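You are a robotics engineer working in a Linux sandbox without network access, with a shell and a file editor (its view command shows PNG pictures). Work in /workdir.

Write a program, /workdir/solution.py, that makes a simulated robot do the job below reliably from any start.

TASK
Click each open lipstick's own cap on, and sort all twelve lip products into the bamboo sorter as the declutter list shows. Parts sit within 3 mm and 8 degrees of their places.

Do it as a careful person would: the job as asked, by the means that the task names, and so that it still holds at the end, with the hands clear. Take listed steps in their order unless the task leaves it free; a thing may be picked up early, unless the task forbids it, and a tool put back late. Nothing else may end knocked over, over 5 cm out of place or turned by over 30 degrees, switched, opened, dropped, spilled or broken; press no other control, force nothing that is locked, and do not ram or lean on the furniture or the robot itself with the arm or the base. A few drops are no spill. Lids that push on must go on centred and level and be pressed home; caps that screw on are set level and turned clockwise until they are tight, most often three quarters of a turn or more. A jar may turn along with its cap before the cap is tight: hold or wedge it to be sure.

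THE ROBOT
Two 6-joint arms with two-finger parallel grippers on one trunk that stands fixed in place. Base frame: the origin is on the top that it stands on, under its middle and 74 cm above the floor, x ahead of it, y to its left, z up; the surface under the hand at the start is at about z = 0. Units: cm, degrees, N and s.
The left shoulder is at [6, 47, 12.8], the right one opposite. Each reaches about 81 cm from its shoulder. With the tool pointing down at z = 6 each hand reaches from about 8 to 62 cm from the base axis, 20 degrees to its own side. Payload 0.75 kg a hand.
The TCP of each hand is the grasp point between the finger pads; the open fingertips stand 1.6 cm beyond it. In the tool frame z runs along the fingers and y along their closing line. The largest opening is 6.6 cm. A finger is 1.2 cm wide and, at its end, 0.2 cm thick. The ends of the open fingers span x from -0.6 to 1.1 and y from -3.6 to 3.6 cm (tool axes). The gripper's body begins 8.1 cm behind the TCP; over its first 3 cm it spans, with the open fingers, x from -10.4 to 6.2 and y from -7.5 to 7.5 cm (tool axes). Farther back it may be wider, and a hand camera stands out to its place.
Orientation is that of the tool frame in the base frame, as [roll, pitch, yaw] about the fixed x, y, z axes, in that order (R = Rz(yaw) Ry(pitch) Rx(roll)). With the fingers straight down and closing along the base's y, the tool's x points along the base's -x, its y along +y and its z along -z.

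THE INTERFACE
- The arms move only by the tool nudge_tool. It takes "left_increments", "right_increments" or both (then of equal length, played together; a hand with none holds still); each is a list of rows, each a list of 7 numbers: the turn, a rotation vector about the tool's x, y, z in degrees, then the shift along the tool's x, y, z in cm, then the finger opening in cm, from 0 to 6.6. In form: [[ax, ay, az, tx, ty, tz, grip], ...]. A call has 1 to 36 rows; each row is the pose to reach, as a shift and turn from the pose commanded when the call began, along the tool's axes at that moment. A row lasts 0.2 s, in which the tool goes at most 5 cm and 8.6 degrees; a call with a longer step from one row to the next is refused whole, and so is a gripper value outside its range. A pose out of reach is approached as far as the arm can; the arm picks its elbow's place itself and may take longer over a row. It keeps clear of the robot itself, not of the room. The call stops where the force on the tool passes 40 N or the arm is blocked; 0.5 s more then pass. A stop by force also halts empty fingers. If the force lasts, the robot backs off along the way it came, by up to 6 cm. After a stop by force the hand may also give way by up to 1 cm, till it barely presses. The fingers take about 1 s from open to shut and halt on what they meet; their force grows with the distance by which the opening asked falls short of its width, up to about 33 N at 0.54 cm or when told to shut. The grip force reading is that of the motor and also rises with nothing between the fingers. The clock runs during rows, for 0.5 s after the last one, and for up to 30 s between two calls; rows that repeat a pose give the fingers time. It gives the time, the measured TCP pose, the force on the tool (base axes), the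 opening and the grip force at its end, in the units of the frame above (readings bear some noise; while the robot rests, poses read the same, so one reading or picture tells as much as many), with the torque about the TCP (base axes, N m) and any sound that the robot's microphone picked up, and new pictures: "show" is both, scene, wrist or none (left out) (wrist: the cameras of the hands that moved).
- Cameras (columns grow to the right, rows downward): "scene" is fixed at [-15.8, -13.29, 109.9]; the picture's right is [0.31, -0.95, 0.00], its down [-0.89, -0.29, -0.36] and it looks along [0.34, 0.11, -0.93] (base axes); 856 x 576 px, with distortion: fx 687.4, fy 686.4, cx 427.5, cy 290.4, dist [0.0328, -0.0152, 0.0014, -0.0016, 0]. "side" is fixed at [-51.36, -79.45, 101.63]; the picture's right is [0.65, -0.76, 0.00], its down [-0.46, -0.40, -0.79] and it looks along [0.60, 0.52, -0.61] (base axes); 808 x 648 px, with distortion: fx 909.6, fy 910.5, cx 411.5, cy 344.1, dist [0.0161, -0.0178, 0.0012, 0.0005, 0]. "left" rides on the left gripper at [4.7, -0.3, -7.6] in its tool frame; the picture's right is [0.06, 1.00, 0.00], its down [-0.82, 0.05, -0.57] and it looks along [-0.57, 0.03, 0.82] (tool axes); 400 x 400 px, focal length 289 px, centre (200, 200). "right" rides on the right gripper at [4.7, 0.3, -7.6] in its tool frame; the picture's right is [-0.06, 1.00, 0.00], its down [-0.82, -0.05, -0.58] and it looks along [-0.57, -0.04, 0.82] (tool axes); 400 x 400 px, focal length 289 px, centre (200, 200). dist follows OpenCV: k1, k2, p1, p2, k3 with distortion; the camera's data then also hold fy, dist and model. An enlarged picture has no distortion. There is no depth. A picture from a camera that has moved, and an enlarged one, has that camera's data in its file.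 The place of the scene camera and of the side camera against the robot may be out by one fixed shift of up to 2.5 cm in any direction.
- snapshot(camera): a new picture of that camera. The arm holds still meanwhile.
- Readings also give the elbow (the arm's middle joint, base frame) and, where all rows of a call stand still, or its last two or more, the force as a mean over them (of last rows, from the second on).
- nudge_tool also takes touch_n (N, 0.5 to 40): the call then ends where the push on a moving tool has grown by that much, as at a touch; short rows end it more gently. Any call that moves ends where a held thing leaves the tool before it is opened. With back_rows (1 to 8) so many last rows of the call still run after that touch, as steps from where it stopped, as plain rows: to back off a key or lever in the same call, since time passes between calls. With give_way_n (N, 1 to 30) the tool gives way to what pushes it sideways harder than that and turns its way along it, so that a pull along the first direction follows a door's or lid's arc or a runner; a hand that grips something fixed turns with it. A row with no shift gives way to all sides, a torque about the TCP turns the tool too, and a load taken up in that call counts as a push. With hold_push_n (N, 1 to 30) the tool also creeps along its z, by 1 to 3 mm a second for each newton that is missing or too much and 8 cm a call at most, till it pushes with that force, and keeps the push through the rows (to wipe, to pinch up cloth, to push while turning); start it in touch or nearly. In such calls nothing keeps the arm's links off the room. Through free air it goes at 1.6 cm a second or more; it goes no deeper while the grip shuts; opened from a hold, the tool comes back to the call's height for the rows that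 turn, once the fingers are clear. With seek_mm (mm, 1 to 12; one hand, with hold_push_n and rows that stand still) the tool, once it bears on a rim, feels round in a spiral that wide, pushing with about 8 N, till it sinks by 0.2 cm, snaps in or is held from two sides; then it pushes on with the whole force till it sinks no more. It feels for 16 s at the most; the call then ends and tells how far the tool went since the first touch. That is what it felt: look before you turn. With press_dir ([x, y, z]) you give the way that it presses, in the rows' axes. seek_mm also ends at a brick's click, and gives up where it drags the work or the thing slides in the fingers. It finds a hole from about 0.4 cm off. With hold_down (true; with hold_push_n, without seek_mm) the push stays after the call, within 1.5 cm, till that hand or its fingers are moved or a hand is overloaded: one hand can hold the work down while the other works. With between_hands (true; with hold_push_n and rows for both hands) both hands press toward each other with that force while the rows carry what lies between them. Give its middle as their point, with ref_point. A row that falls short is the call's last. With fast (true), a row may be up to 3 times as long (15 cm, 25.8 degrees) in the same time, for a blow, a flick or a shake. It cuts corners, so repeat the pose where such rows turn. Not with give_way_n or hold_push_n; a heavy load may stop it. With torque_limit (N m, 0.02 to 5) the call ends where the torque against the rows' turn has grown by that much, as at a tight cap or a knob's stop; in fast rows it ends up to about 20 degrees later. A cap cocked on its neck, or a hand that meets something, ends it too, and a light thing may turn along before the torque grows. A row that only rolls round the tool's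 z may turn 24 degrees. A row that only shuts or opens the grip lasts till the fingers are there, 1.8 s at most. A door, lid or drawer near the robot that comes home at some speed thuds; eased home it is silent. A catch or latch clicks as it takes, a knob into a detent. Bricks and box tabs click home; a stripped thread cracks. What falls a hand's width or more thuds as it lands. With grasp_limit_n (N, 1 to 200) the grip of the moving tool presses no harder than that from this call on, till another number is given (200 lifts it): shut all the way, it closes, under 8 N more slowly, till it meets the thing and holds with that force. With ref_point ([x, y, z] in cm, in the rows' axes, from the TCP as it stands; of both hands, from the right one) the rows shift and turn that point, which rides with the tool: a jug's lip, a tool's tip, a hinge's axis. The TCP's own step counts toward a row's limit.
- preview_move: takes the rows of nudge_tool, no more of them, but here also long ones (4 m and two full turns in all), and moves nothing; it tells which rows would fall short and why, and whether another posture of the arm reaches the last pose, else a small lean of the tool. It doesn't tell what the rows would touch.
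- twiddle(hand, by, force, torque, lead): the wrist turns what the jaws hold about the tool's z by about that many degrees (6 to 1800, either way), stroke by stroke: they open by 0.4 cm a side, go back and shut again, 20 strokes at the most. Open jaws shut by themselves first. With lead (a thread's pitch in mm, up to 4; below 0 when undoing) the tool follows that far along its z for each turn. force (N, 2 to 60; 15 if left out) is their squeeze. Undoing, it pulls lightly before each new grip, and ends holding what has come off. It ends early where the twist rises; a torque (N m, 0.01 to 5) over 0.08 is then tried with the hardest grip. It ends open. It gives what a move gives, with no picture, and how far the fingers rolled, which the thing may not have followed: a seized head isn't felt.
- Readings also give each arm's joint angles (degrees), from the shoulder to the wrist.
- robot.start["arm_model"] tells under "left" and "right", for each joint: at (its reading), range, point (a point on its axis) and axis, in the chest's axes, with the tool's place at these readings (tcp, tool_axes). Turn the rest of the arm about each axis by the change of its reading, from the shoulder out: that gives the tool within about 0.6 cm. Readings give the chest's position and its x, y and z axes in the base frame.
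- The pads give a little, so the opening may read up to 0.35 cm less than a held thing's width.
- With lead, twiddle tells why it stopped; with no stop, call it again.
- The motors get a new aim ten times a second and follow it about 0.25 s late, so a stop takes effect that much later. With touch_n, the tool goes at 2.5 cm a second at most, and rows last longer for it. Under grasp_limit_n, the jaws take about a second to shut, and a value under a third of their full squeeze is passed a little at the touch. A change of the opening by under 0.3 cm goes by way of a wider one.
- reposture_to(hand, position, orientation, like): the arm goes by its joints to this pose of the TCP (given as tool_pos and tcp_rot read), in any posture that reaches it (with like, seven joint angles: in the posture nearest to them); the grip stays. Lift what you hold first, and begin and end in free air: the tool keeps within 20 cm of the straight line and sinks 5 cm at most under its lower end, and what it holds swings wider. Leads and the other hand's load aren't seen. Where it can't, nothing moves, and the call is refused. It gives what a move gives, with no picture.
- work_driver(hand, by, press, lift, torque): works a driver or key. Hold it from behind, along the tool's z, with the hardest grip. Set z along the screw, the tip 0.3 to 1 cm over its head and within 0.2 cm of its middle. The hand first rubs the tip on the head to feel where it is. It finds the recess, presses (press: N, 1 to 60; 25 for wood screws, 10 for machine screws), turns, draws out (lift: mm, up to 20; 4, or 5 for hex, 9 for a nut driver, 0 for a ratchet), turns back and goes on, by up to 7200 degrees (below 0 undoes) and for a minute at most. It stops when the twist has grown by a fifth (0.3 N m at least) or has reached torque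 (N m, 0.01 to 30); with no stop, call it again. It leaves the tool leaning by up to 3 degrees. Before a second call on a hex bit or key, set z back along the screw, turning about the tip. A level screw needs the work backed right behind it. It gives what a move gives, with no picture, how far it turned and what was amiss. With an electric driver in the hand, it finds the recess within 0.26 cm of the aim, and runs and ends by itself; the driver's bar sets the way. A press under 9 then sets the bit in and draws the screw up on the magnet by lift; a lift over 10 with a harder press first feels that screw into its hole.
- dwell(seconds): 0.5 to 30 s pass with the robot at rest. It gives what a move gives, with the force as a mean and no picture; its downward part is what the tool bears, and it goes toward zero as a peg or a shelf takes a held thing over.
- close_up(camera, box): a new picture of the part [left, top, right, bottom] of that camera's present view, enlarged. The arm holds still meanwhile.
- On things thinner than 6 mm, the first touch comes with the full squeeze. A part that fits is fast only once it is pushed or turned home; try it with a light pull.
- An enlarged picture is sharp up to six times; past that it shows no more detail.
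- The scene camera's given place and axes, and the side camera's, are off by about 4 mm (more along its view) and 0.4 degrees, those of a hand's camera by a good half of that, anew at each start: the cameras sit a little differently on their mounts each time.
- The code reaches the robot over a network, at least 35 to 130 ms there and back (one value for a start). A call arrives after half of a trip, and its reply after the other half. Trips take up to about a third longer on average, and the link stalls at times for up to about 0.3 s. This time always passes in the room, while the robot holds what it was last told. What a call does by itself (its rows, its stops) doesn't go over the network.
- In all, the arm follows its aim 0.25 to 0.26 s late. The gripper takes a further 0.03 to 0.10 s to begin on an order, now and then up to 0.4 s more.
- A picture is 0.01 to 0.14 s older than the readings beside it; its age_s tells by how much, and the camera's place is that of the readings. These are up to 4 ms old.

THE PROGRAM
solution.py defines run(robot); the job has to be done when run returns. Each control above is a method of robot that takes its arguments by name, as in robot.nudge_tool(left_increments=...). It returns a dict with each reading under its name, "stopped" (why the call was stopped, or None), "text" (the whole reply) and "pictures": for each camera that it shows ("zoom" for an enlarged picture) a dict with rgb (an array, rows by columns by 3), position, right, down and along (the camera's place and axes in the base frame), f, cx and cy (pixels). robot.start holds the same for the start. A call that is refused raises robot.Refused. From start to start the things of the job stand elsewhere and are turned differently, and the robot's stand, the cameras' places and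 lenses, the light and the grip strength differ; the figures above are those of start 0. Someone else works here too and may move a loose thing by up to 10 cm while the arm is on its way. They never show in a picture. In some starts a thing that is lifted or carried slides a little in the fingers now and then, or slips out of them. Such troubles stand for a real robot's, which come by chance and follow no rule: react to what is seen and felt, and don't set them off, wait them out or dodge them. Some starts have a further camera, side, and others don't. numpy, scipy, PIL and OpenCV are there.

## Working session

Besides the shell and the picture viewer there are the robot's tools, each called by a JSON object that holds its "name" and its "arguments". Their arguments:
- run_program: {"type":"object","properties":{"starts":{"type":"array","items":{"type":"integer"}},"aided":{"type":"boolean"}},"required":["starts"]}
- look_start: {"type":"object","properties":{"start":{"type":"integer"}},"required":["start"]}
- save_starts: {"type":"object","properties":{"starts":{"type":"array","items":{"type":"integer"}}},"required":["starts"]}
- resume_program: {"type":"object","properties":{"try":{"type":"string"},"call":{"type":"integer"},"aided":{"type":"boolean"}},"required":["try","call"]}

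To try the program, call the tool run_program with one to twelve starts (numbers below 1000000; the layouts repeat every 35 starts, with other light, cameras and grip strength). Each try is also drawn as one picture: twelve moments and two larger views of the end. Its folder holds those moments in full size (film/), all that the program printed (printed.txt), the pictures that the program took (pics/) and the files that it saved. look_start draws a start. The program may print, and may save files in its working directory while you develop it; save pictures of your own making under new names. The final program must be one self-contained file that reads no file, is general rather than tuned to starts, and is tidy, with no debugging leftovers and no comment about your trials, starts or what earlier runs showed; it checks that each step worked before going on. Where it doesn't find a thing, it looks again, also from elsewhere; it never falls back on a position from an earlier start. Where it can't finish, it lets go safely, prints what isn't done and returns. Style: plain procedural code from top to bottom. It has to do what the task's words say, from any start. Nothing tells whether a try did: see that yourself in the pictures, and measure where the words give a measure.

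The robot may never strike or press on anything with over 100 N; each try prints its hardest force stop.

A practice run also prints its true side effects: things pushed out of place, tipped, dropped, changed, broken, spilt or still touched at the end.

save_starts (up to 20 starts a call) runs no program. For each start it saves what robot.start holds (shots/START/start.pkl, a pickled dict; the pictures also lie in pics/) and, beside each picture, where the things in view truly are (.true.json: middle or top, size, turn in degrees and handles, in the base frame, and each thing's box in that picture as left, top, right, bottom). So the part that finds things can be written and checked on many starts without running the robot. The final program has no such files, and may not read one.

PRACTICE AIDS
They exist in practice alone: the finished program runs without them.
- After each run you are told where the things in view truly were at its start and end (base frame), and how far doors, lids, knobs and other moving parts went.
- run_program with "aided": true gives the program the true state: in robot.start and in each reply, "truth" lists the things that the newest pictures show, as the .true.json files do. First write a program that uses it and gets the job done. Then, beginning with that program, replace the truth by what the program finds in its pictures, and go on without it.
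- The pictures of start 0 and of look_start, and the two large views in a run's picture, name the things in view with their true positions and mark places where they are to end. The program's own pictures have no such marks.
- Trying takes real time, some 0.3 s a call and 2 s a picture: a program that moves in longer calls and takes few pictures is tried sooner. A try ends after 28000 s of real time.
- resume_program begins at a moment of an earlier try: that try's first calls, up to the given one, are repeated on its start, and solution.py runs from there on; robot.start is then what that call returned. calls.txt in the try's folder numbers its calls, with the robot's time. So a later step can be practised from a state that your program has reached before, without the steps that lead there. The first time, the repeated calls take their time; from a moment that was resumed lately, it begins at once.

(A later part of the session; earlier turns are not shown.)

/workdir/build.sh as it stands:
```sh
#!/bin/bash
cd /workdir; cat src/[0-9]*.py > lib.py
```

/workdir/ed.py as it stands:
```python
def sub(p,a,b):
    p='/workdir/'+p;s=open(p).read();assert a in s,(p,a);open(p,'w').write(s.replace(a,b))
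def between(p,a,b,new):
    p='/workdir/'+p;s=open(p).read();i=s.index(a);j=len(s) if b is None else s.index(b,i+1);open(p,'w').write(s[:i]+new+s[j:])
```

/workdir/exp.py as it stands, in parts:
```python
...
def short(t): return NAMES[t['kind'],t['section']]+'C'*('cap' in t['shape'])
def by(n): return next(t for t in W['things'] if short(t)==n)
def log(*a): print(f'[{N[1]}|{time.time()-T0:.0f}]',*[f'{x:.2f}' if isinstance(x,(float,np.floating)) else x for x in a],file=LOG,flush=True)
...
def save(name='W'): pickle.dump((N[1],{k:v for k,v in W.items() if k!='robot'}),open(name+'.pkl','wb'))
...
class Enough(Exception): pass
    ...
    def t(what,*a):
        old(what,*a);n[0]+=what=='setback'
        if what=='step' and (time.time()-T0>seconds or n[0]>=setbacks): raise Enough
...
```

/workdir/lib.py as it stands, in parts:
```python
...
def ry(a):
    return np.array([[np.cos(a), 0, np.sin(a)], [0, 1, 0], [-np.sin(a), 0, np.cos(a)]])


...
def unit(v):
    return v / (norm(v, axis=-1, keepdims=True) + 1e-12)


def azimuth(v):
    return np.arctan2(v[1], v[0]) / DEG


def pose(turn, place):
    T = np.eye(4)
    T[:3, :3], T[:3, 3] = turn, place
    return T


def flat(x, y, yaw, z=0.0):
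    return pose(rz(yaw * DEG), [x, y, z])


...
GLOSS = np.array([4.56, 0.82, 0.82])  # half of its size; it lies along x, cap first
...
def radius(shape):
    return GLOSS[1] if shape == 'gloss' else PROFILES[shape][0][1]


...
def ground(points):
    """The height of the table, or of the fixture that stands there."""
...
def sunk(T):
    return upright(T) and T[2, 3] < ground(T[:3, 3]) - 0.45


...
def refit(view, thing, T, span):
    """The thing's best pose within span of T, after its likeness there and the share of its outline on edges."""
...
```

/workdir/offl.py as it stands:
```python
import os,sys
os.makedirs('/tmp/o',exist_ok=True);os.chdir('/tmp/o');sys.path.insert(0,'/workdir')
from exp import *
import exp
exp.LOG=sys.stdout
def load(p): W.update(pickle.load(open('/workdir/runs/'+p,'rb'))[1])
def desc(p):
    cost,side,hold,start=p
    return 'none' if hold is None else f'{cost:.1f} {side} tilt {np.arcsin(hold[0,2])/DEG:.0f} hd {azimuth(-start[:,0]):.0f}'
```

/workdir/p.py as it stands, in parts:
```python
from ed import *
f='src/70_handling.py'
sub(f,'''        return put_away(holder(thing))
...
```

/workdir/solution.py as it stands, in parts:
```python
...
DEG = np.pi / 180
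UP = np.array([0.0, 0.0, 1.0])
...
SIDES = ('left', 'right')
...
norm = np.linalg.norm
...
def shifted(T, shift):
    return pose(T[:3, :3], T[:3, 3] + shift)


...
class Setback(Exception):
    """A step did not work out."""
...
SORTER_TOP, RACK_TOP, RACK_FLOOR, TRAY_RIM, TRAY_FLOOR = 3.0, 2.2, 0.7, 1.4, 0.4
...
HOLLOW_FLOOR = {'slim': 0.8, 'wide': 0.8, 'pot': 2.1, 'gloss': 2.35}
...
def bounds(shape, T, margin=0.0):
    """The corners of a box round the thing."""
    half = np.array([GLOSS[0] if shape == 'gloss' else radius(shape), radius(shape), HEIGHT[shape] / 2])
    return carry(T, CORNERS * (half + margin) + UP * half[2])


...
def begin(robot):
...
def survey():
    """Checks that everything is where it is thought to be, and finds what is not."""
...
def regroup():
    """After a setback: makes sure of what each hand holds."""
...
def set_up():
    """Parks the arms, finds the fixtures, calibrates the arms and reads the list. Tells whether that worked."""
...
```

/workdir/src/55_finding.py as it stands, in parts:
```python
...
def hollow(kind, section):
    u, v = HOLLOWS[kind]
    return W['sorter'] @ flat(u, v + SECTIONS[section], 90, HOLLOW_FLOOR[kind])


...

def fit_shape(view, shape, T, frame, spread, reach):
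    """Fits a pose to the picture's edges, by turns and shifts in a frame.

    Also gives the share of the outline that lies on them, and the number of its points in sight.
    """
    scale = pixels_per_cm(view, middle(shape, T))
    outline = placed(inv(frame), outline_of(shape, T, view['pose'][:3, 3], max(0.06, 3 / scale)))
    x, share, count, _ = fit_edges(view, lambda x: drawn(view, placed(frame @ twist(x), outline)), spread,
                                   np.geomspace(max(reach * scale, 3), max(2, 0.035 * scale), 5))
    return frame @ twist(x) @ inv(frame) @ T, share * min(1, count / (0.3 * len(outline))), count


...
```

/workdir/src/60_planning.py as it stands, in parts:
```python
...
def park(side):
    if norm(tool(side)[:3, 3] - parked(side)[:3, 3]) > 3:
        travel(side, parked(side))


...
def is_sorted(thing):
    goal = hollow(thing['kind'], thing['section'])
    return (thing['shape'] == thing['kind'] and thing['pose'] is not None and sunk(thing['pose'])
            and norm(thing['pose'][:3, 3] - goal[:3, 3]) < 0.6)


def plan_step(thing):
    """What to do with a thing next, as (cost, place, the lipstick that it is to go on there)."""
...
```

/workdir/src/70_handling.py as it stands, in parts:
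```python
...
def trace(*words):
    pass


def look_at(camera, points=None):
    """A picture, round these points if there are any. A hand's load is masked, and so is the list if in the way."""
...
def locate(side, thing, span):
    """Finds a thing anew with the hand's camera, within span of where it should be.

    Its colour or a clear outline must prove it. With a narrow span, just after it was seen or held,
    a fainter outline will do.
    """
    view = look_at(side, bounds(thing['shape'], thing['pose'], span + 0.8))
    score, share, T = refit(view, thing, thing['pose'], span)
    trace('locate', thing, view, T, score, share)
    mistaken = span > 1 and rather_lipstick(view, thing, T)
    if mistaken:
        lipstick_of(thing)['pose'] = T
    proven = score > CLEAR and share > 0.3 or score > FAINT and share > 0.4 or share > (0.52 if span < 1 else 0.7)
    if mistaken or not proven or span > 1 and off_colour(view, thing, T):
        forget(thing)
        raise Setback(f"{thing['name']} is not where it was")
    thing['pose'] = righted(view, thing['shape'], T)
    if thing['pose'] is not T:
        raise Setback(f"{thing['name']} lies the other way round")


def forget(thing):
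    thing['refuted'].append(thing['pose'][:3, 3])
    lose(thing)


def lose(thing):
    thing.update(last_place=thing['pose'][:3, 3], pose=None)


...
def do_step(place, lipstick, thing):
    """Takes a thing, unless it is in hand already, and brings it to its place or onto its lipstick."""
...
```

```bash
cd /workdir && export OMP_NUM_THREADS=1 OPENBLAS_NUM_THREADS=1; cat > t_perch.py <<'E'
from offl import *
import glob,re
def perches(shape,T):
    depth=ground(T[:3,3])-T[2,3]
    out=[]
    for spin in range(0,360,90):
        half=GLOSS[0] if shape=='gloss' and spin%180==0 else radius(shape)
        out.append(T@flat(0,0,spin)@pose(ry(-np.arcsin(depth/(2*half))),[0.3,0,depth/2])@flat(0,0,-spin))
    return out
names=sys.argv[1].split(',')
for f in sorted(sum((glob.glob(f'/workdir/runs/{p}*/log.txt') for p in sys.argv[2:]),[])):
    d=f[:-8];L=open(f).read().splitlines()
    S=sorted(int(os.path.basename(p)[1:-4]) for p in glob.glob(d+'/s*.pkl'))
    for a,l in zip(L,L[1:]):
        if '] down ' in a and ' locate ' in l and l.split()[2] in names:
            n=int(l[1:].split('|')[0]);load(d.split('runs/')[1]+f'/s{max(s for s in S if s<=n)}.pkl')
            v=pickle.load(open(f'{d}/d/{n:04d}.pkl','rb'));v['log']=np.log(v['rgb'].astype(np.float32)+6);t=v['thing']
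            if not sunk(t['pose']): continue
            sc,sh,T=refit(v,t,t['pose'],.5)
            seat=pose(T[:3,:3],t['pose'][:3,3])
            if t['shape']=='pot': seat=flat(*seat[:2,3],azimuth(-v['tool'][:,0]),seat[2,3])
            P=perches(t['shape'],seat)
            if seat[:3,0]@v['tool'][:3,0]>0: P=P[2:]+P[:2]
            R=[refit(v,t,p,.2) for p in P]
            print(d[-13:],n,l.split()[2][:4],f'{sc:.2f} {sh:.2f} |',' '.join(f'{k} {r[0]-sc:+.2f} {r[1]-sh:+.2f} o{(r[2][:2,3]-seat[:2,3])@unit(-r[2][:2,2]):+.2f}' for k,r in zip(('far','L','near','R'),R)),flush=True)
E
(python3 t_perch.py aqua,ruby,amber 051 043 040 > /tmp/p1.txt 2>&1 &  python3 t_perch.py lemon,lime,blueberry 051 043 > /tmp/p2.txt 2>&1; wait); cat /tmp/p1.txt /tmp/p2.txt
```

```text
/040_start148 348 ruby 0.62 0.70 | far -0.15 -0.21 o+0.30 L -0.24 -0.21 o+0.39 near -0.00 -0.17 o+0.29 R -0.17 -0.21 o+0.47
/040_start148 384 ambe 0.60 0.56 | far -0.17 +0.07 o+0.28 L -0.25 -0.17 o+0.60 near -0.06 +0.08 o+0.28 R -0.30 -0.19 o+0.45
/040_start148 823 aqua 0.82 0.64 | far -0.24 -0.12 o+0.30 L -0.32 -0.11 o+0.38 near -0.04 -0.03 o+0.23 R -0.21 -0.06 o+0.28
/040_start151 363 aqua 0.81 0.64 | far -0.09 +0.07 o+0.15 L -0.43 -0.06 o+0.39 near -0.09 +0.07 o+0.27 R -0.25 -0.12 o+0.50
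/040_start151 407 ruby 0.78 0.65 | far -0.16 -0.05 o+0.02 L -0.27 -0.11 o+0.30 near -0.02 -0.00 o+0.16 R -0.26 -0.27 o+0.42
/040_start151 447 ambe 0.67 0.68 | far -0.06 -0.10 o+0.04 L -0.19 -0.15 o+0.44 near -0.03 +0.02 o+0.29 R -0.27 -0.26 o+0.45
/040_start166 301 ruby 0.84 0.59 | far -0.10 +0.01 o+0.13 L -0.21 -0.12 o+0.35 near -0.06 +0.12 o+0.21 R -0.20 -0.02 o+0.37
/040_start166 330 ambe 0.70 0.77 | far -0.08 -0.16 o+0.15 L -0.26 -0.23 o+0.47 near -0.05 -0.04 o+0.18 R -0.32 -0.37 o+0.49
/040_start166 643 aqua 0.75 0.70 | far -0.10 +0.07 o+0.21 L -0.22 -0.06 o+0.34 near -0.10 -0.01 o+0.20 R -0.19 -0.16 o+0.38
/040_start173 412 aqua 0.83 0.72 | far -0.23 -0.16 o+0.10 L -0.24 -0.22 o+0.41 near -0.01 -0.12 o+0.26 R -0.22 -0.23 o+0.52
/040_start173 440 ruby 0.75 0.64 | far -0.14 +0.04 o-0.15 L -0.14 -0.14 o+0.54 near -0.13 +0.06 o-0.31 R -0.15 -0.05 o+0.40
/040_start173 468 ambe 0.71 0.67 | far -0.04 -0.01 o+0.20 L -0.30 -0.26 o+0.45 near -0.09 -0.07 o-0.21 R -0.15 -0.14 o+0.56
/043_start147 297 aqua 0.71 0.66 | far -0.09 -0.06 o+0.08 L -0.17 -0.10 o+0.34 near -0.02 +0.01 o+0.15 R -0.09 +0.02 o+0.34
/043_start147 321 ruby 0.63 0.59 | far -0.15 +0.02 o+0.19 L -0.18 -0.11 o+0.50 near -0.03 +0.07 o+0.28 R -0.16 -0.14 o+0.53
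/043_start147 349 ambe 0.70 0.65 | far -0.11 -0.06 o+0.21 L -0.29 -0.23 o+0.54 near -0.09 +0.00 o+0.22 R -0.23 -0.17 o+0.49
/043_start149 327 aqua 0.83 0.72 | far -0.07 +0.00 o+0.11 L -0.24 -0.19 o+0.53 near -0.12 +0.06 o+0.25 R -0.22 -0.16 o+0.49
/043_start149 484 ruby 0.77 0.65 | far -0.11 -0.01 o+0.10 L -0.19 -0.13 o+0.46 near -0.02 +0.13 o+0.17 R -0.22 -0.13 o+0.48
/043_start149 866 ambe 0.70 0.66 | far -0.08 +0.02 o+0.13 L -0.24 -0.19 o+0.49 near -0.06 +0.09 o+0.30 R -0.30 -0.20 o+0.49
/043_start150 377 ruby 0.77 0.63 | far -0.06 +0.08 o-0.10 L -0.20 -0.04 o+0.42 near -0.11 -0.02 o+0.29 R -0.16 -0.10 o+0.52
/043_start150 531 ambe 0.65 0.61 | far -0.09 -0.02 o+0.14 L -0.21 -0.21 o+0.47 near -0.07 +0.03 o+0.31 R -0.14 -0.15 o+0.47
/043_start150 897 aqua 0.76 0.69 | far -0.12 -0.03 o+0.05 L -0.06 -0.21 o+0.37 near -0.04 -0.05 o+0.32 R -0.04 -0.03 o+0.39
/043_start152 273 aqua 0.82 0.60 | far -0.14 +0.11 o+0.13 L -0.37 -0.19 o+0.51 near -0.08 +0.03 o+0.25 R -0.26 -0.14 o+0.45
/043_start152 297 ruby 0.76 0.73 | far -0.08 -0.02 o+0.04 L -0.15 -0.12 o+0.54 near -0.14 -0.04 o+0.35 R -0.13 -0.17 o+0.41
/043_start152 375 ambe 0.80 0.58 | far -0.19 +0.02 o+0.21 L -0.27 -0.06 o+0.51 near -0.08 +0.06 o+0.31 R -0.29 -0.15 o+0.50
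051_start2115 294 aqua 0.58 0.56 | far +0.18 -0.02 o+0.44 L -0.09 -0.09 o+0.28 near -0.05 -0.04 o+0.26 R -0.14 -0.14 o+0.29
051_start2115 317 ruby 0.79 0.66 | far -0.21 -0.05 o+0.07 L -0.26 -0.12 o+0.49 near -0.04 +0.04 o+0.21 R -0.18 -0.13 o+0.46
051_start2115 342 ambe 0.66 0.71 | far -0.17 -0.04 o-0.01 L -0.26 -0.18 o+0.50 near -0.10 +0.02 o+0.30 R -0.28 -0.19 o+0.51
051_start2120 325 aqua 0.81 0.71 | far -0.08 -0.09 o+0.16 L -0.26 -0.27 o+0.48 near -0.08 -0.11 o+0.28 R -0.27 -0.22 o+0.43
051_start2120 371 ruby 0.76 0.74 | far -0.06 -0.06 o+0.18 L -0.22 -0.21 o+0.37 near -0.11 -0.05 o+0.23 R -0.21 -0.19 o+0.57
051_start2120 400 ambe 0.70 0.69 | far -0.06 +0.07 o+0.23 L -0.20 -0.20 o+0.45 near -0.00 -0.01 o+0.15 R -0.15 -0.09 o+0.55
051_start2122 351 aqua 0.77 0.77 | far -0.17 -0.08 o+0.12 L -0.25 -0.17 o+0.47 near -0.05 -0.09 o+0.28 R -0.25 -0.25 o+0.36
051_start2122 395 ruby 0.78 0.78 | far -0.19 -0.14 o+0.10 L -0.25 -0.27 o+0.59 near -0.04 -0.03 o+0.21 R -0.27 -0.28 o+0.48
051_start2122 420 ambe 0.70 0.75 | far -0.06 -0.14 o+0.05 L -0.23 -0.24 o+0.40 near -0.07 -0.19 o+0.25 R -0.28 -0.27 o+0.39
051_start2123 284 aqua 0.73 0.70 | far -0.10 -0.11 o+0.09 L -0.11 -0.14 o+0.28 near -0.01 +0.05 o+0.28 R -0.12 -0.18 o+0.52
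051_start2123 310 ruby 0.78 0.72 | far -0.06 +0.06 o+0.11 L -0.16 -0.17 o+0.39 near -0.07 +0.02 o+0.22 R -0.26 -0.16 o+0.39
051_start2123 363 ambe 0.71 0.65 | far -0.18 +0.02 o+0.20 L -0.20 -0.06 o+0.46 near -0.07 +0.09 o+0.29 R -0.25 -0.15 o+0.46
/043_start147 374 lemo 0.91 0.72 | far -0.14 -0.31 o+0.27 L -0.19 -0.32 o+0.28 near -0.26 -0.34 o+0.34 R -0.15 -0.27 o+0.29
/043_start147 405 blue 0.95 0.81 | far +0.00 -0.25 o+0.17 L +0.01 -0.34 o+0.33 near -0.05 -0.28 o+0.38 R -0.01 -0.21 o+0.30
/043_start147 433 lime 0.93 0.62 | far +0.00 -0.03 o+0.24 L -0.00 -0.15 o+0.38 near -0.05 -0.08 o+0.41 R -0.01 -0.04 o+0.19
/043_start149 925 lemo 0.94 0.83 | far +0.01 -0.15 o+0.34 L -0.00 -0.37 o+0.38 near -0.02 -0.30 o+0.36 R +0.01 -0.35 o+0.30
/043_start149 952 blue 0.93 0.82 | far +0.01 -0.39 o+0.16 L -0.02 -0.38 o+0.37 near -0.06 -0.43 o+0.37 R -0.00 -0.40 o+0.29
/043_start149 979 lime 0.89 0.46 | far +0.04 +0.14 o+0.27 L +0.03 -0.09 o+0.27 near -0.00 +0.02 o+0.30 R +0.06 +0.01 o+0.39
/043_start150 586 lemo 0.93 0.64 | far -0.13 -0.18 o+0.23 L -0.12 -0.20 o+0.40 near -0.26 -0.30 o+0.36 R -0.07 -0.25 o+0.25
/043_start150 610 blue 0.95 0.74 | far -0.03 -0.22 o+0.24 L -0.06 -0.26 o+0.28 near -0.03 -0.24 o+0.23 R -0.02 -0.18 o+0.32
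/043_start150 634 lime 0.95 0.73 | far -0.01 -0.11 o+0.38 L -0.04 -0.24 o+0.39 near -0.07 -0.27 o+0.30 R -0.02 -0.20 o+0.38
/043_start152 416 lemo 0.97 1.00 | far -0.00 -0.16 o+0.32 L -0.00 -0.21 o+0.31 near -0.00 -0.46 o+0.41 R -0.01 -0.33 o+0.42
/043_start152 442 blue 0.96 0.83 | far +0.01 -0.26 o+0.22 L +0.01 -0.35 o+0.39 near -0.03 -0.36 o+0.39 R +0.00 -0.26 o+0.27
/043_start152 468 lime 0.93 0.78 | far +0.03 -0.06 o+0.25 L +0.01 -0.31 o+0.46 near -0.00 -0.32 o+0.41 R +0.01 -0.23 o+0.30
051_start2115 372 lemo 0.95 0.70 | far -0.16 -0.24 o+0.33 L -0.22 -0.32 o+0.35 near -0.26 -0.35 o+0.36 R -0.15 -0.32 o+0.31
051_start2115 403 blue 0.94 0.75 | far -0.01 -0.10 o+0.30 L +0.01 -0.28 o+0.32 near -0.03 -0.27 o+0.37 R -0.00 -0.22 o+0.30
051_start2115 429 lime 0.94 0.68 | far -0.02 -0.06 o+0.22 L -0.03 -0.23 o+0.36 near -0.07 -0.21 o+0.46 R -0.04 -0.20 o+0.25
051_start2120 428 lemo 0.93 0.74 | far -0.14 -0.27 o+0.29 L -0.17 -0.27 o+0.42 near -0.25 -0.27 o+0.30 R -0.11 -0.27 o+0.20
051_start2120 452 blue 0.96 0.87 | far +0.02 -0.29 o+0.14 L +0.02 -0.41 o+0.34 near -0.03 -0.37 o+0.44 R +0.02 -0.36 o+0.26
051_start2120 478 lime 0.94 0.80 | far +0.00 -0.20 o+0.31 L -0.01 -0.34 o+0.44 near -0.05 -0.37 o+0.44 R +0.00 -0.28 o+0.33
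051_start2122 489 lemo 0.88 0.81 | far -0.02 -0.25 o+0.19 L -0.02 -0.31 o+0.45 near -0.14 -0.28 o+0.25 R -0.04 -0.33 o+0.34
051_start2122 516 blue 0.93 0.77 | far -0.06 -0.32 o+0.17 L -0.18 -0.36 o+0.27 near -0.14 -0.38 o+0.46 R -0.05 -0.33 o+0.27
051_start2122 543 lime 0.95 0.78 | far +0.00 -0.17 o+0.25 L -0.01 -0.29 o+0.45 near -0.09 -0.38 o+0.50 R -0.00 -0.24 o+0.28
051_start2123 392 lemo 0.90 0.80 | far -0.18 -0.31 o+0.37 L -0.23 -0.35 o+0.41 near -0.29 -0.33 o+0.19 R -0.16 -0.40 o+0.21
051_start2123 416 blue 0.95 0.83 | far -0.02 -0.29 o+0.16 L -0.09 -0.39 o+0.38 near -0.12 -0.40 o+0.44 R -0.01 -0.33 o+0.31
051_start2123 440 lime 0.96 0.77 | far -0.01 -0.17 o+0.19 L +0.00 -0.31 o+0.31 near -0.04 -0.25 o+0.51 R +0.01 -0.21 o+0.40
```

```bash
cd /workdir && python3 - <<'E'
from ed import sub
sub('src/55_finding.py','''def fit_shape(view''','''def perch(view, thing):
    """The pose of a gloss that rests with an end or a side on the rim of its hollow; None if it looks seated."""
    depth, fits = SORTER_TOP - HOLLOW_FLOOR['gloss'], []
    for spin, half in zip((0, 90, 180, 270), np.tile(GLOSS[:2], 2)):
        tipped = flat(0, 0, spin) @ pose(ry(-np.arcsin(depth / (2 * half))), depth / 2 * UP) @ flat(0, 0, -spin)
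        fits.append(refit(view, thing, thing['pose'] @ tipped, 0.5))
    score, _, T = max(fits, key=lambda fit: fit[0])
    trace('perch', view['camera'], np.array([fit[0] for fit in fits]) - refit(view, thing, thing['pose'], 0.5)[0])
    return T if score > refit(view, thing, thing['pose'], 0.5)[0] + 0.015 else None


def fit_shape(view''')
sub('src/70_handling.py','''        raise Setback(f"{thing['name']} lies the other way round")
''','''        raise Setback(f"{thing['name']} lies the other way round")
    if thing['shape'] == 'gloss' and sunk(T):
        check_seated(view, thing)


def check_seated(view, thing):
    T = perch(view, thing)
    if T is not None:
        thing['pose'] = T
        raise Setback(f"{thing['name']} rests on the rim of its hollow")
''')
sub('src/60_planning.py','''            and norm(thing['pose'][:3, 3] - goal[:3, 3]) < 0.6)''','''            and norm(thing['pose'][:3, 3] - goal[:3, 3]) < 0.6 and thing['pose'][2, 2] > np.cos(2 * DEG))''')
E
./build.sh; cat > stub_perch.py <<'E'
import sys; sys.path.insert(0,'/workdir')
from exp import *
def run(robot):
    begin(robot);set_up();regroup();survey();save('s0')
    _v,_d=lib.varied,lib.drop_allowed
    def truth(n):
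        for t in LAST.get('truth',[]) or []:
            if n in str(t) and 'gloss' in str(t): log('TRUTH',str(t)[:200])
    def step(t):
        for _ in range(4):
            try:
                c,place,l=plan_step(t);do_step(place,l,t)
                if sunk(place): return
            except Setback as e:
                log('setback',e);regroup()
                if t['pose'] is not None: return
                survey()
    def scene(t):
        for s in SIDES: park(s)
        keepT=t['pose'];g=hollow('gloss',t['section']);t['pose']=g
        v=look_at('scene',bounds('gloss',g,1.8));truth(short(t));sc,sh,T=refit(v,t,g,.5);lib.trace('locate',t,v,T,sc,sh);t['pose']=T;perch(v,t);t['pose']=keepT
    for name,offs in (('ruby',[(0,.38),(0,-.38),(.32,0),(0,0)]),('amber',[(0,-.33),(-.3,0),(0,-.45),(0,0)]),('aqua',[(0,-.38),(0,.33),(0,0)])):
        t=by(name)
        for o in offs:
            log('#### ',name,o)
            lib.varied=(lambda side,goal:shifted(goal,[*o,0])) if any(o) else _v
            lib.drop_allowed=(lambda side,depth:1.2) if any(o) else _d
            t.update(setbacks=0,tried=[])
            step(t);scene(t)
E
cp stub_perch.py solution.py
```

```text
(no output)
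```

{"name": "run_program", "arguments": {"starts": [2115,2118], "aided": true}}

```text
start 2115: the program ran to its end; ended at 585 s after 354 calls; force stops 0; side effects: none; picture: runs/052_start2115/film.png
truly, at the start (base frame, cm): slim wine lipstick middle [35.6, 28.4, 4.8], turned -90.0 degrees; slim sand lipstick middle [35.6, 37.6, 4.8], turned -90.0 degrees; slim tangerine lipstick middle [30.4, 33.0, 4.8], turned -90.0 degrees; toffee lipstick middle [28.7, 47.9, 3.4], turned -116.0 degrees; magenta lipstick middle [42.8, 26.3, 3.4], turned 53.0 degrees; grape lipstick middle [15.8, 28.1, 3.4], turned 124.0 degrees; lemon balm pot middle [36.7, -29.1, 1.6], turned 30.0 degrees; blueberry balm pot middle [17.9, -36.8, 1.2], turned 95.0 degrees; lime balm pot middle [41.3, -51.9, 1.2], turned -83.0 degrees; square aqua gloss middle [46.4, -27.6, 0.9], turned 30.0 degrees; square ruby gloss middle [17.0, -25.5, 0.9], turned 28.0 degrees; square amber gloss middle [32.4, -53.4, 0.9], turned -168.0 degrees; slim wine lipstick cap middle [30.6, 20.1, 2.1], turned 19.0 degrees; slim sand lipstick cap middle [17.7, 35.5, 2.1], turned -4.0 degrees; slim tangerine lipstick cap middle [33.6, 46.9, 2.1], turned 136.0 degrees; toffee lipstick cap middle [42.0, 5.5, 1.9], turned -51.0 degrees
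truly, at the end (base frame, cm): slim wine lipstick middle [35.6, 28.4, 4.8], turned -90.0 degrees; slim sand lipstick middle [35.6, 37.6, 4.8], turned -90.0 degrees; slim tangerine lipstick middle [30.4, 33.0, 4.8], turned -90.0 degrees; toffee lipstick middle [28.7, 47.9, 3.4], turned -116.0 degrees; magenta lipstick middle [42.8, 26.3, 3.4], turned 53.0 degrees; grape lipstick middle [15.8, 28.1, 3.4], turned 124.0 degrees; lemon balm pot middle [36.7, -29.1, 1.6], turned 30.0 degrees; blueberry balm pot middle [17.9, -36.8, 1.2], turned 95.0 degrees; lime balm pot middle [41.3, -51.9, 1.2], turned -83.0 degrees; square aqua gloss middle [25.6, 11.0, 3.2], turned 90.0 degrees; square ruby gloss middle [25.7, -1.7, 3.2], turned 90.0 degrees; square amber gloss middle [25.6, -14.6, 3.2], turned -90.0 degrees; slim wine lipstick cap middle [30.6, 20.1, 2.1], turned 19.0 degrees; slim sand lipstick cap middle [17.7, 35.5, 2.1], turned -4.0 degrees; slim tangerine lipstick cap middle [33.6, 46.9, 2.1], turned 136.0 degrees; toffee lipstick cap middle [42.0, 5.5, 1.9], turned -51.0 degrees

start 2118: the program ran to its end; ended at 615 s after 395 calls; force stops 0; side effects: none; picture: runs/052_start2118/film.png
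truly, at the start (base frame, cm): slim wine lipstick middle [40.7, 32.5, 4.8], turned -91.0 degrees; slim sand lipstick middle [40.7, 41.7, 4.8], turned -91.0 degrees; slim tangerine lipstick middle [35.5, 37.1, 4.8], turned -91.0 degrees; toffee lipstick middle [46.4, 27.8, 3.4], turned -132.0 degrees; magenta lipstick middle [20.8, 45.5, 3.4], turned -66.0 degrees; grape lipstick middle [45.4, 19.1, 3.4], turned -25.0 degrees; lemon balm pot middle [32.9, -49.1, 1.2], turned -63.0 degrees; blueberry balm pot middle [36.3, -24.9, 1.6], turned 157.0 degrees; lime balm pot middle [46.8, -47.5, 1.2], turned -151.0 degrees; square aqua gloss middle [22.0, -27.9, 0.9], turned -70.0 degrees; square ruby gloss middle [17.6, -1.9, 0.9], turned -77.0 degrees; square amber gloss middle [36.8, -32.1, 1.3], turned 3.0 degrees; slim wine lipstick cap middle [19.3, 27.9, 2.1], turned 161.0 degrees; slim sand lipstick cap middle [22.4, 9.7, 2.1], turned 86.0 degrees; slim tangerine lipstick cap middle [32.0, 50.4, 2.1], turned -103.0 degrees; toffee lipstick cap middle [23.0, 5.7, 1.9], turned -27.0 degrees
truly, at the end (base frame, cm): slim wine lipstick middle [40.7, 32.5, 4.8], turned -91.0 degrees; slim sand lipstick middle [40.7, 41.7, 4.8], turned -91.0 degrees; slim tangerine lipstick middle [35.5, 37.1, 4.8], turned -91.0 degrees; toffee lipstick middle [46.4, 27.8, 3.4], turned -132.0 degrees; magenta lipstick middle [20.8, 45.5, 3.4], turned -66.0 degrees; grape lipstick middle [45.4, 19.1, 3.4], turned -25.0 degrees; lemon balm pot middle [32.9, -49.1, 1.2], turned -63.0 degrees; blueberry balm pot middle [36.3, -24.9, 1.6], turned 157.0 degrees; lime balm pot middle [46.8, -47.5, 1.2], turned -151.0 degrees; square aqua gloss middle [30.7, 15.9, 3.2], turned -90.0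 degrees; square ruby gloss middle [30.6, 3.1, 3.2], turned -90.0 degrees; square amber gloss middle [30.6, -9.9, 3.5], turned 89.0 degrees; slim wine lipstick cap middle [19.3, 27.9, 2.1], turned 161.0 degrees; slim sand lipstick cap middle [22.4, 9.7, 2.1], turned 86.0 degrees; slim tangerine lipstick cap middle [32.0, 50.4, 2.1], turned -103.0 degrees; toffee lipstick cap middle [23.0, 5.7, 1.9], turned -27.0 degrees
```

```bash
cd /workdir && cp final.py solution.py; for s in 2115 2118; do grep "####\|perch\|TRUTH\|setback\|== plan\| down " runs/052_start$s/log.txt | cut -c1-170; done
```

```text
[86|308] ####  ruby (0, 0.38)
[86|308] == plan ruby 0.14 right tilt 0.00 heading 28.23 [ 16.64 -25.71   2.5 ] -> [25.56 -1.79  2.35]
[107|361] down [-0.09 -0.23 -0.52] 1.02
[110|368] perch right [ 0.01 -0.22  0.   -0.15]
[112|380] TRUTH {'name': 'square ruby gloss', 'centre': [25.6, -1.3, 3.5], 'size': [9.2, 1.7, 1.7], 'yaw': 90.0, 'tilt': 5, 'foot_top_z': [2.3, 4.7]}
[112|381] perch scene [-0.   -0.12 -0.05 -0.17]
[112|381] ####  ruby (0, -0.38)
[112|381] == plan ruby 0.76 right tilt 0.00 heading 90.10 [25.64 -1.61  4.88] -> [25.56 -1.79  2.35]
[114|391] perch right [ 0.1  -0.16  0.07 -0.12]
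[114|391] setback the MAYBE gloss rests on the rim of its hollow
[120|405] TRUTH {'name': 'square ruby gloss', 'centre': [25.6, -1.3, 3.5], 'size': [9.2, 1.7, 1.7], 'yaw': 90.0, 'tilt': 5, 'foot_top_z': [2.3, 4.7]}
[120|405] perch scene [-0.   -0.12 -0.05 -0.18]
[120|405] ####  ruby (0.32, 0)
[120|405] == plan ruby 0.23 right tilt 0.00 heading 89.71 [25.56 -1.8   5.16] -> [25.56 -1.79  2.35]
[147|470] down [ 0.12 -0.13 -0.49] 1.98
[150|474] perch right [-0.13 -0.21 -0.04 -0.19]
[152|485] TRUTH {'name': 'square ruby gloss', 'centre': [25.7, -1.8, 3.2], 'size': [9.2, 1.7, 1.7], 'yaw': 90.0, 'tilt': 0, 'foot_top_z': [2.3, 4.0]}
[152|485] perch scene [-0.   -0.08 -0.01 -0.11]
[152|485] ####  ruby (0, 0)
[152|485] == plan ruby 0.76 right tilt 0.00 heading 90.15 [25.66 -2.27  4.87] -> [25.56 -1.79  2.35]
[154|496] perch right [-0.12 -0.19 -0.03 -0.21]
[156|501] perch right [-0.15 -0.19 -0.05 -0.21]
[173|536] down [-0.09 -0.01 -0.2 ] 2.50
[176|541] perch right [-0.12 -0.21 -0.07 -0.26]
[178|549] TRUTH {'name': 'square ruby gloss', 'centre': [25.7, -1.7, 3.2], 'size': [9.2, 1.7, 1.7], 'yaw': 90.0, 'tilt': 0, 'foot_top_z': [2.3, 4.0]}
[178|550] perch scene [-0.01 -0.07  0.   -0.16]
[178|550] ####  amber (0, -0.33)
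[178|550] == plan amber 0.07 right tilt 0.00 heading 11.98 [ 31.95 -53.61   2.5 ] -> [ 25.56 -14.59   2.35]
[201|606] down [ 0.04 -0.09 -0.27] 3.73
[204|613] perch right [-0.03 -0.2  -0.1  -0.17]
[206|622] TRUTH {'name': 'square amber gloss', 'centre': [25.5, -14.7, 3.2], 'size': [9.2, 1.7, 1.7], 'yaw': -90.0, 'tilt': 0, 'foot_top_z': [2.3, 4.0]}
[206|623] perch scene [-0.02 -0.14  0.01 -0.14]
[206|623] ####  amber (-0.3, 0)
[206|623] == plan amber 0.85 right tilt 0.00 heading 90.48 [ 25.51 -15.18   4.83] -> [ 25.56 -14.59   2.35]
[208|632] perch right [-0.01 -0.17 -0.14 -0.17]
[210|636] perch right [-0.01 -0.17 -0.08 -0.2 ]
[227|669] down [-0.22  0.07 -0.15] 2.75
[230|673] perch right [-0.02 -0.22 -0.08 -0.22]
[232|681] TRUTH {'name': 'square amber gloss', 'centre': [25.5, -14.6, 3.2], 'size': [9.2, 1.7, 1.7], 'yaw': -90.0, 'tilt': 0, 'foot_top_z': [2.3, 4.0]}
[232|682] perch scene [-0.01 -0.14  0.01 -0.14]
[232|682] ####  amber (0, -0.45)
[232|682] == plan amber 0.78 right tilt 0.00 heading 90.17 [ 25.48 -15.1    4.85] -> [ 25.56 -14.59   2.35]
[234|690] perch right [ 0.   -0.21 -0.09 -0.18]
[236|693] perch right [-0.02 -0.19 -0.08 -0.24]
[256|726] down [-0.03 -0.2   0.01] 0.43
[259|730] perch right [-0.04 -0.22 -0.16 -0.26]
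[261|737] TRUTH {'name': 'square amber gloss', 'centre': [25.6, -14.7, 3.2], 'size': [9.2, 1.7, 1.7], 'yaw': -90.0, 'tilt': 0, 'foot_top_z': [2.3, 4.0]}
[261|737] perch scene [-0.02 -0.15 -0.02 -0.16]
[261|737] ####  amber (0, 0)
[261|737] == plan amber 0.79 right tilt 0.00 heading 89.85 [ 25.57 -15.2    4.85] -> [ 25.56 -14.59   2.35]
[263|746] perch right [-0.03 -0.19 -0.13 -0.2 ]
[265|750] perch right [ 0.01 -0.17 -0.14 -0.23]
[282|784] down [-0.01  0.02 -0.33] 1.09
[285|792] perch right [-0.01 -0.23 -0.04 -0.26]
[287|805] TRUTH {'name': 'square amber gloss', 'centre': [25.6, -14.6, 3.2], 'size': [9.2, 1.7, 1.7], 'yaw': -90.0, 'tilt': 0, 'foot_top_z': [2.3, 4.0]}
[287|806] perch scene [-0.01 -0.18  0.01 -0.17]
[287|806] ####  aqua (0, -0.38)
[287|806] == plan aqua 1.98 right tilt 22.00 heading 29.92 [ 45.62 -28.06   2.74] -> [25.56 11.01  2.35]
[310|857] down [ 0.   -0.16 -0.16] 1.57
[313|864] perch right [-0.12 -0.2  -0.03 -0.15]
[316|879] TRUTH {'name': 'square aqua gloss', 'centre': [25.6, 10.9, 3.2], 'size': [9.2, 1.7, 1.7], 'yaw': 90.0, 'tilt': 0, 'foot_top_z': [2.3, 4.0]}
[316|880] perch scene [-0.02 -0.16  0.04 -0.19]
[316|880] ####  aqua (0, 0.33)
[316|880] == plan aqua 0.47 left tilt 0.00 heading -90.15 [25.5  11.37  4.98] -> [25.56 11.01  2.35]
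[318|890] perch left [ 0.01 -0.26 -0.12 -0.24]
[320|893] perch left [ 0.03 -0.23 -0.06 -0.26]
[320|893] setback the KEEP gloss rests on the rim of its hollow
[326|905] TRUTH {'name': 'square aqua gloss', 'centre': [25.6, 10.9, 3.2], 'size': [9.2, 1.7, 1.7], 'yaw': 90.0, 'tilt': 0, 'foot_top_z': [2.3, 4.0]}
[326|906] perch scene [-0.02 -0.16  0.04 -0.18]
[326|906] ####  aqua (0, 0)
[326|906] == plan aqua 0.07 left tilt 0.00 heading -90.12 [25.51 11.45  5.33] -> [25.56 11.01  2.35]
[349|958] down [-0.02  0.05 -0.29] 0.51
[352|965] perch left [-0.05 -0.27 -0.16 -0.26]
[354|973] TRUTH {'name': 'square aqua gloss', 'centre': [25.6, 11.0, 3.2], 'size': [9.2, 1.7, 1.7], 'yaw': 90.0, 'tilt': 0, 'foot_top_z': [2.3, 4.0]}
[354|973] perch scene [-0.03 -0.15  0.02 -0.19]
[70|214] ####  ruby (0, 0.38)
[70|214] == plan ruby 0.19 left tilt 0.00 heading -76.78 [17.44 -1.48  2.5 ] -> [30.55  3.23  2.35]
[94|272] down [-0.09  0.1  -0.24] 2.86
[97|279] perch left [-0.06 -0.18 -0.03 -0.1 ]
[99|290] TRUTH {'name': 'square ruby gloss', 'centre': [30.7, 3.3, 3.2], 'size': [9.2, 1.7, 1.7], 'yaw': -90.0, 'tilt': 0, 'foot_top_z': [2.3, 4.0]}
[99|291] perch scene [-0.04 -0.06 -0.02 -0.14]
[99|291] ####  ruby (0, -0.38)
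[99|291] == plan ruby 0.83 left tilt 0.00 heading -90.44 [30.52  3.87  4.9 ] -> [30.55  3.23  2.35]
[101|301] perch left [-0.01 -0.22  0.01 -0.1 ]
[103|307] perch left [-0.11 -0.2  -0.06 -0.13]
[124|351] down [-0.1   0.08 -0.56] 1.64
[127|360] perch left [ 0.13 -0.09  0.01 -0.1 ]
[127|360] setback the MAYBE gloss rests on the rim of its hollow
[133|378] TRUTH {'name': 'square ruby gloss', 'centre': [30.7, 2.7, 3.5], 'size': [9.2, 1.7, 1.7], 'yaw': -91.0, 'tilt': 5, 'foot_top_z': [2.3, 4.7]}
[133|379] perch scene [-0.01 -0.2  -0.1  -0.21]
[133|379] ####  ruby (0.32, 0)
[133|379] == plan ruby 0.35 left tilt 0.00 heading -90.32 [30.53  3.27  5.18] -> [30.55  3.23  2.35]
[161|445] down [ 0.13 -0.01 -0.04] 1.36
[164|452] perch left [-0.09 -0.23 -0.03 -0.22]
[166|463] TRUTH {'name': 'square ruby gloss', 'centre': [30.7, 3.1, 3.2], 'size': [9.2, 1.7, 1.7], 'yaw': -90.0, 'tilt': 0, 'foot_top_z': [2.3, 4.0]}
[166|464] perch scene [-0.02 -0.1  -0.02 -0.15]
[166|464] ####  ruby (0, 0)
[166|464] == plan ruby 0.89 left tilt 0.00 heading -89.89 [30.58  3.6   4.88] -> [30.55  3.23  2.35]
[168|471] perch left [-0.01 -0.23  0.01 -0.22]
[170|474] perch left [-0.08 -0.25 -0.04 -0.23]
[186|506] down [-0.08 -0.07 -0.12] 2.58
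[189|514] perch left [ 0.   -0.22 -0.   -0.2 ]
[191|523] TRUTH {'name': 'square ruby gloss', 'centre': [30.6, 3.1, 3.2], 'size': [9.2, 1.7, 1.7], 'yaw': -90.0, 'tilt': 0, 'foot_top_z': [2.3, 4.0]}
[191|524] perch scene [-0.04 -0.08 -0.02 -0.12]
[191|524] ####  amber (0, -0.33)
[191|524] == plan amber 0.09 right tilt 0.00 heading 2.29 [ 36.52 -32.05   2.9 ] -> [30.55 -9.57  2.35]
[215|581] down [ 0.1  -0.09 -0.21] 2.45
[218|588] perch right [-0.04 -0.1  -0.01 -0.12]
[220|600] TRUTH {'name': 'square amber gloss', 'centre': [30.5, -9.7, 3.2], 'size': [9.2, 1.7, 1.7], 'yaw': 90.0, 'tilt': 0, 'foot_top_z': [2.3, 4.0]}
[220|600] perch scene [-0.18 -0.3  -0.18 -0.22]
[220|601] ####  amber (-0.3, 0)
[220|601] == plan amber 0.80 right tilt 0.00 heading 90.24 [ 30.49 -10.21   4.85] -> [30.55 -9.57  2.35]
[222|610] perch right [-0.05 -0.07 -0.   -0.13]
[224|614] perch right [-0.02 -0.09  0.   -0.13]
[242|650] down [-0.22  0.05 -0.17] 2.38
[245|656] perch right [-0.03 -0.12 -0.02 -0.11]
[247|667] TRUTH {'name': 'square amber gloss', 'centre': [30.5, -9.5, 3.2], 'size': [9.2, 1.7, 1.7], 'yaw': 90.0, 'tilt': 0, 'foot_top_z': [2.3, 4.0]}
[247|668] perch scene [-0.2  -0.28 -0.18 -0.24]
[247|668] ####  amber (0, -0.45)
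[247|668] == plan amber 0.85 right tilt 0.00 heading 90.48 [30.47 -9.98  4.84] -> [30.55 -9.57  2.35]
[249|674] perch right [-0.07 -0.18 -0.02 -0.11]
[251|678] perch right [-0.04 -0.06 -0.01 -0.16]
[277|724] down [-0.03 -0.1  -0.67] 1.98
[280|728] perch right [-0.08 -0.16 -0.   -0.19]
[282|735] TRUTH {'name': 'square amber gloss', 'centre': [30.6, -9.9, 3.5], 'size': [9.2, 1.7, 1.7], 'yaw': 89.0, 'tilt': 4, 'foot_top_z': [2.3, 4.7]}
[282|736] perch scene [-0.15 -0.29 -0.14 -0.24]
[282|736] ####  amber (0, 0)
[282|736] == plan amber 0.82 right tilt 0.00 heading 89.82 [ 30.51 -10.2    4.85] -> [30.55 -9.57  2.35]
[284|742] perch right [-0.   -0.07  0.03 -0.09]
[284|742] setback the GIVE AWAY gloss rests on the rim of its hollow
[290|758] TRUTH {'name': 'square amber gloss', 'centre': [30.6, -9.9, 3.5], 'size': [9.2, 1.7, 1.7], 'yaw': 89.0, 'tilt': 4, 'foot_top_z': [2.3, 4.7]}
[290|759] perch scene [-0.16 -0.27 -0.14 -0.25]
[290|759] ####  aqua (0, -0.38)
[290|759] == plan aqua 0.16 right tilt 0.00 heading 110.08 [ 22.17 -28.26   2.1 ] -> [18.5 -3.5  0. ]
[310|809] == plan aqua 0.24 left tilt 0.00 heading -90.17 [18.51 -3.04  2.5 ] -> [30.55 16.03  2.35]
[332|865] down [-0.18  0.2  -0.39] 4.62
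[335|874] perch left [ 0.11 -0.04 -0.01 -0.09]
[335|875] setback the KEEP gloss rests on the rim of its hollow
[341|890] TRUTH {'name': 'square aqua gloss', 'centre': [30.7, 15.3, 3.5], 'size': [9.2, 1.7, 1.7], 'yaw': -90.0, 'tilt': 5, 'foot_top_z': [2.3, 4.7]}
[341|891] perch scene [ 0.   -0.16 -0.1  -0.19]
[341|891] ####  aqua (0, 0.33)
[341|891] == plan aqua 0.44 left tilt 0.00 heading -90.32 [30.65 15.88  5.08] -> [30.55 16.03  2.35]
[363|937] down [-0.04  0.09 -0.04] 1.05
[366|945] perch left [-0.11 -0.16 -0.08 -0.12]
[368|954] TRUTH {'name': 'square aqua gloss', 'centre': [30.6, 16.1, 3.2], 'size': [9.2, 1.7, 1.7], 'yaw': -90.0, 'tilt': 0, 'foot_top_z': [2.3, 4.0]}
[368|955] perch scene [-0.03 -0.12 -0.07 -0.21]
[368|955] ####  aqua (0, 0)
[368|955] == plan aqua 0.97 left tilt 0.00 heading -89.80 [30.54 16.69  4.81] -> [30.55 16.03  2.35]
[370|964] perch left [-0.07 -0.15 -0.04 -0.17]
[372|967] perch left [-0.13 -0.17 -0.08 -0.13]
[390|1003] down [-0.1   0.02 -0.01] 1.41
[393|1011] perch left [-0.14 -0.2  -0.04 -0.2 ]
[395|1021] TRUTH {'name': 'square aqua gloss', 'centre': [30.7, 15.9, 3.2], 'size': [9.2, 1.7, 1.7], 'yaw': -90.0, 'tilt': 0, 'foot_top_z': [2.3, 4.0]}
[395|1021] perch scene [-0.02 -0.08 -0.04 -0.16]
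```

```bash
cd /workdir && python3 - <<'E'
import pickle,cv2,numpy as np
ims=[]
for s,n,l in ((2115,112,'perch +.5'),(2115,152,'ok'),(2118,133,'perch -.5'),(2118,166,'ok'),(2118,282,'perch -.3'),(2118,220,'ok -.1'),(2118,341,'perch -.7'),(2118,395,'ok -.1')):
    v=pickle.load(open(f'runs/052_start{s}/d/{n:04d}.pkl','rb'));im=v['rgb'][:,:,::-1].copy();print(im.shape)
    c=np.zeros((480,500,3),np.uint8);c[:im.shape[0],:im.shape[1]]=im[:480,:500];cv2.putText(c,l,(5,20),0,.6,(255,255,0));ims.append(c)
cv2.imwrite('v/a.png',np.vstack([np.hstack(ims[0::2]),np.hstack(ims[1::2])]))
E
for s in 2115 2118; do grep -A1 "TRUTH" runs/052_start$s/log.txt | grep -v '^--' | cut -c1-100 | sed "s/.*'centre': //; s/, 'size.*//" | paste - -; done
```

```text
(391, 391, 3)
(391, 391, 3)
(437, 397, 3)
(437, 397, 3)
(449, 424, 3)
(449, 424, 3)
(425, 381, 3)
(425, 381, 3)
[25.6, -1.3, 3.5]	[112|380] locate ruby 0.66 0.58 [25.47 -1.39  2.35] moved [-0.09  0.4  -0.  ]
[25.6, -1.3, 3.5]	[120|405] locate ruby 0.66 0.56 [25.46 -1.39  2.35] moved [-0.1  0.4 -0. ]
[25.7, -1.8, 3.2]	[152|485] locate ruby 0.70 0.68 [25.67 -1.77  2.35] moved [ 0.11  0.03 -0.  ]
[25.7, -1.7, 3.2]	[178|549] locate ruby 0.72 0.64 [25.56 -1.72  2.35] moved [0.   0.07 0.  ]
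[25.5, -14.7, 3.2]	[206|622] locate amber 0.59 0.66 [ 25.51 -14.66   2.35] moved [-0.05 -0.07 -0.  ]
[25.5, -14.6, 3.2]	[232|681] locate amber 0.60 0.71 [ 25.46 -14.54   2.35] moved [-0.1   0.05 -0.  ]
[25.6, -14.7, 3.2]	[261|737] locate amber 0.59 0.69 [ 25.57 -14.65   2.35] moved [ 0.01 -0.06 -0.  ]
[25.6, -14.6, 3.2]	[287|805] locate amber 0.60 0.63 [ 25.57 -14.51   2.35] moved [ 0.01  0.09 -0.  ]
[25.6, 10.9, 3.2]	[316|879] locate aqua 0.76 0.69 [25.54 10.9   2.35] moved [-0.02 -0.11  0.  ]
[25.6, 10.9, 3.2]	[326|905] locate aqua 0.76 0.69 [25.54 10.9   2.35] moved [-0.02 -0.11  0.  ]
[25.6, 11.0, 3.2]	[354|973] locate aqua 0.78 0.65 [25.57 11.05  2.35] moved [0.01 0.04 0.  ]
[30.7, 3.3, 3.2]	[99|290] locate ruby 0.78 0.69 [30.62  3.33  2.35] moved [0.07 0.1  0.  ]
[30.7, 2.7, 3.5]	[133|378] locate ruby 0.82 0.65 [30.78  2.85  2.35] moved [ 0.23 -0.38 -0.  ]
[30.7, 3.1, 3.2]	[166|463] locate ruby 0.80 0.78 [30.66  3.09  2.35] moved [ 0.11 -0.14  0.  ]
[30.6, 3.1, 3.2]	[191|523] locate ruby 0.78 0.72 [30.58  3.13  2.35] moved [ 0.03 -0.1   0.  ]
[30.5, -9.7, 3.2]	[220|600] locate amber 0.73 0.81 [30.52 -9.71  2.35] moved [-0.03 -0.14  0.  ]
[30.5, -9.5, 3.2]	[247|667] locate amber 0.72 0.78 [30.48 -9.53  2.35] moved [-0.07  0.04  0.  ]
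[30.6, -9.9, 3.5]	[282|735] locate amber 0.78 0.60 [30.63 -9.78  2.35] moved [ 0.08 -0.21 -0.  ]
[30.6, -9.9, 3.5]	[290|758] locate amber 0.78 0.56 [30.68 -9.77  2.35] moved [ 0.13 -0.2  -0.  ]
[30.7, 15.3, 3.5]	[341|890] locate aqua 0.72 0.56 [30.78 15.72  2.35] moved [ 0.23 -0.31  0.  ]
[30.6, 16.1, 3.2]	[368|954] locate aqua 0.84 0.65 [30.57 16.12  2.35] moved [0.02 0.09 0.  ]
[30.7, 15.9, 3.2]	[395|1021] locate aqua 0.81 0.69 [30.67 15.88  2.35] moved [ 0.12 -0.14  0.  ]
```

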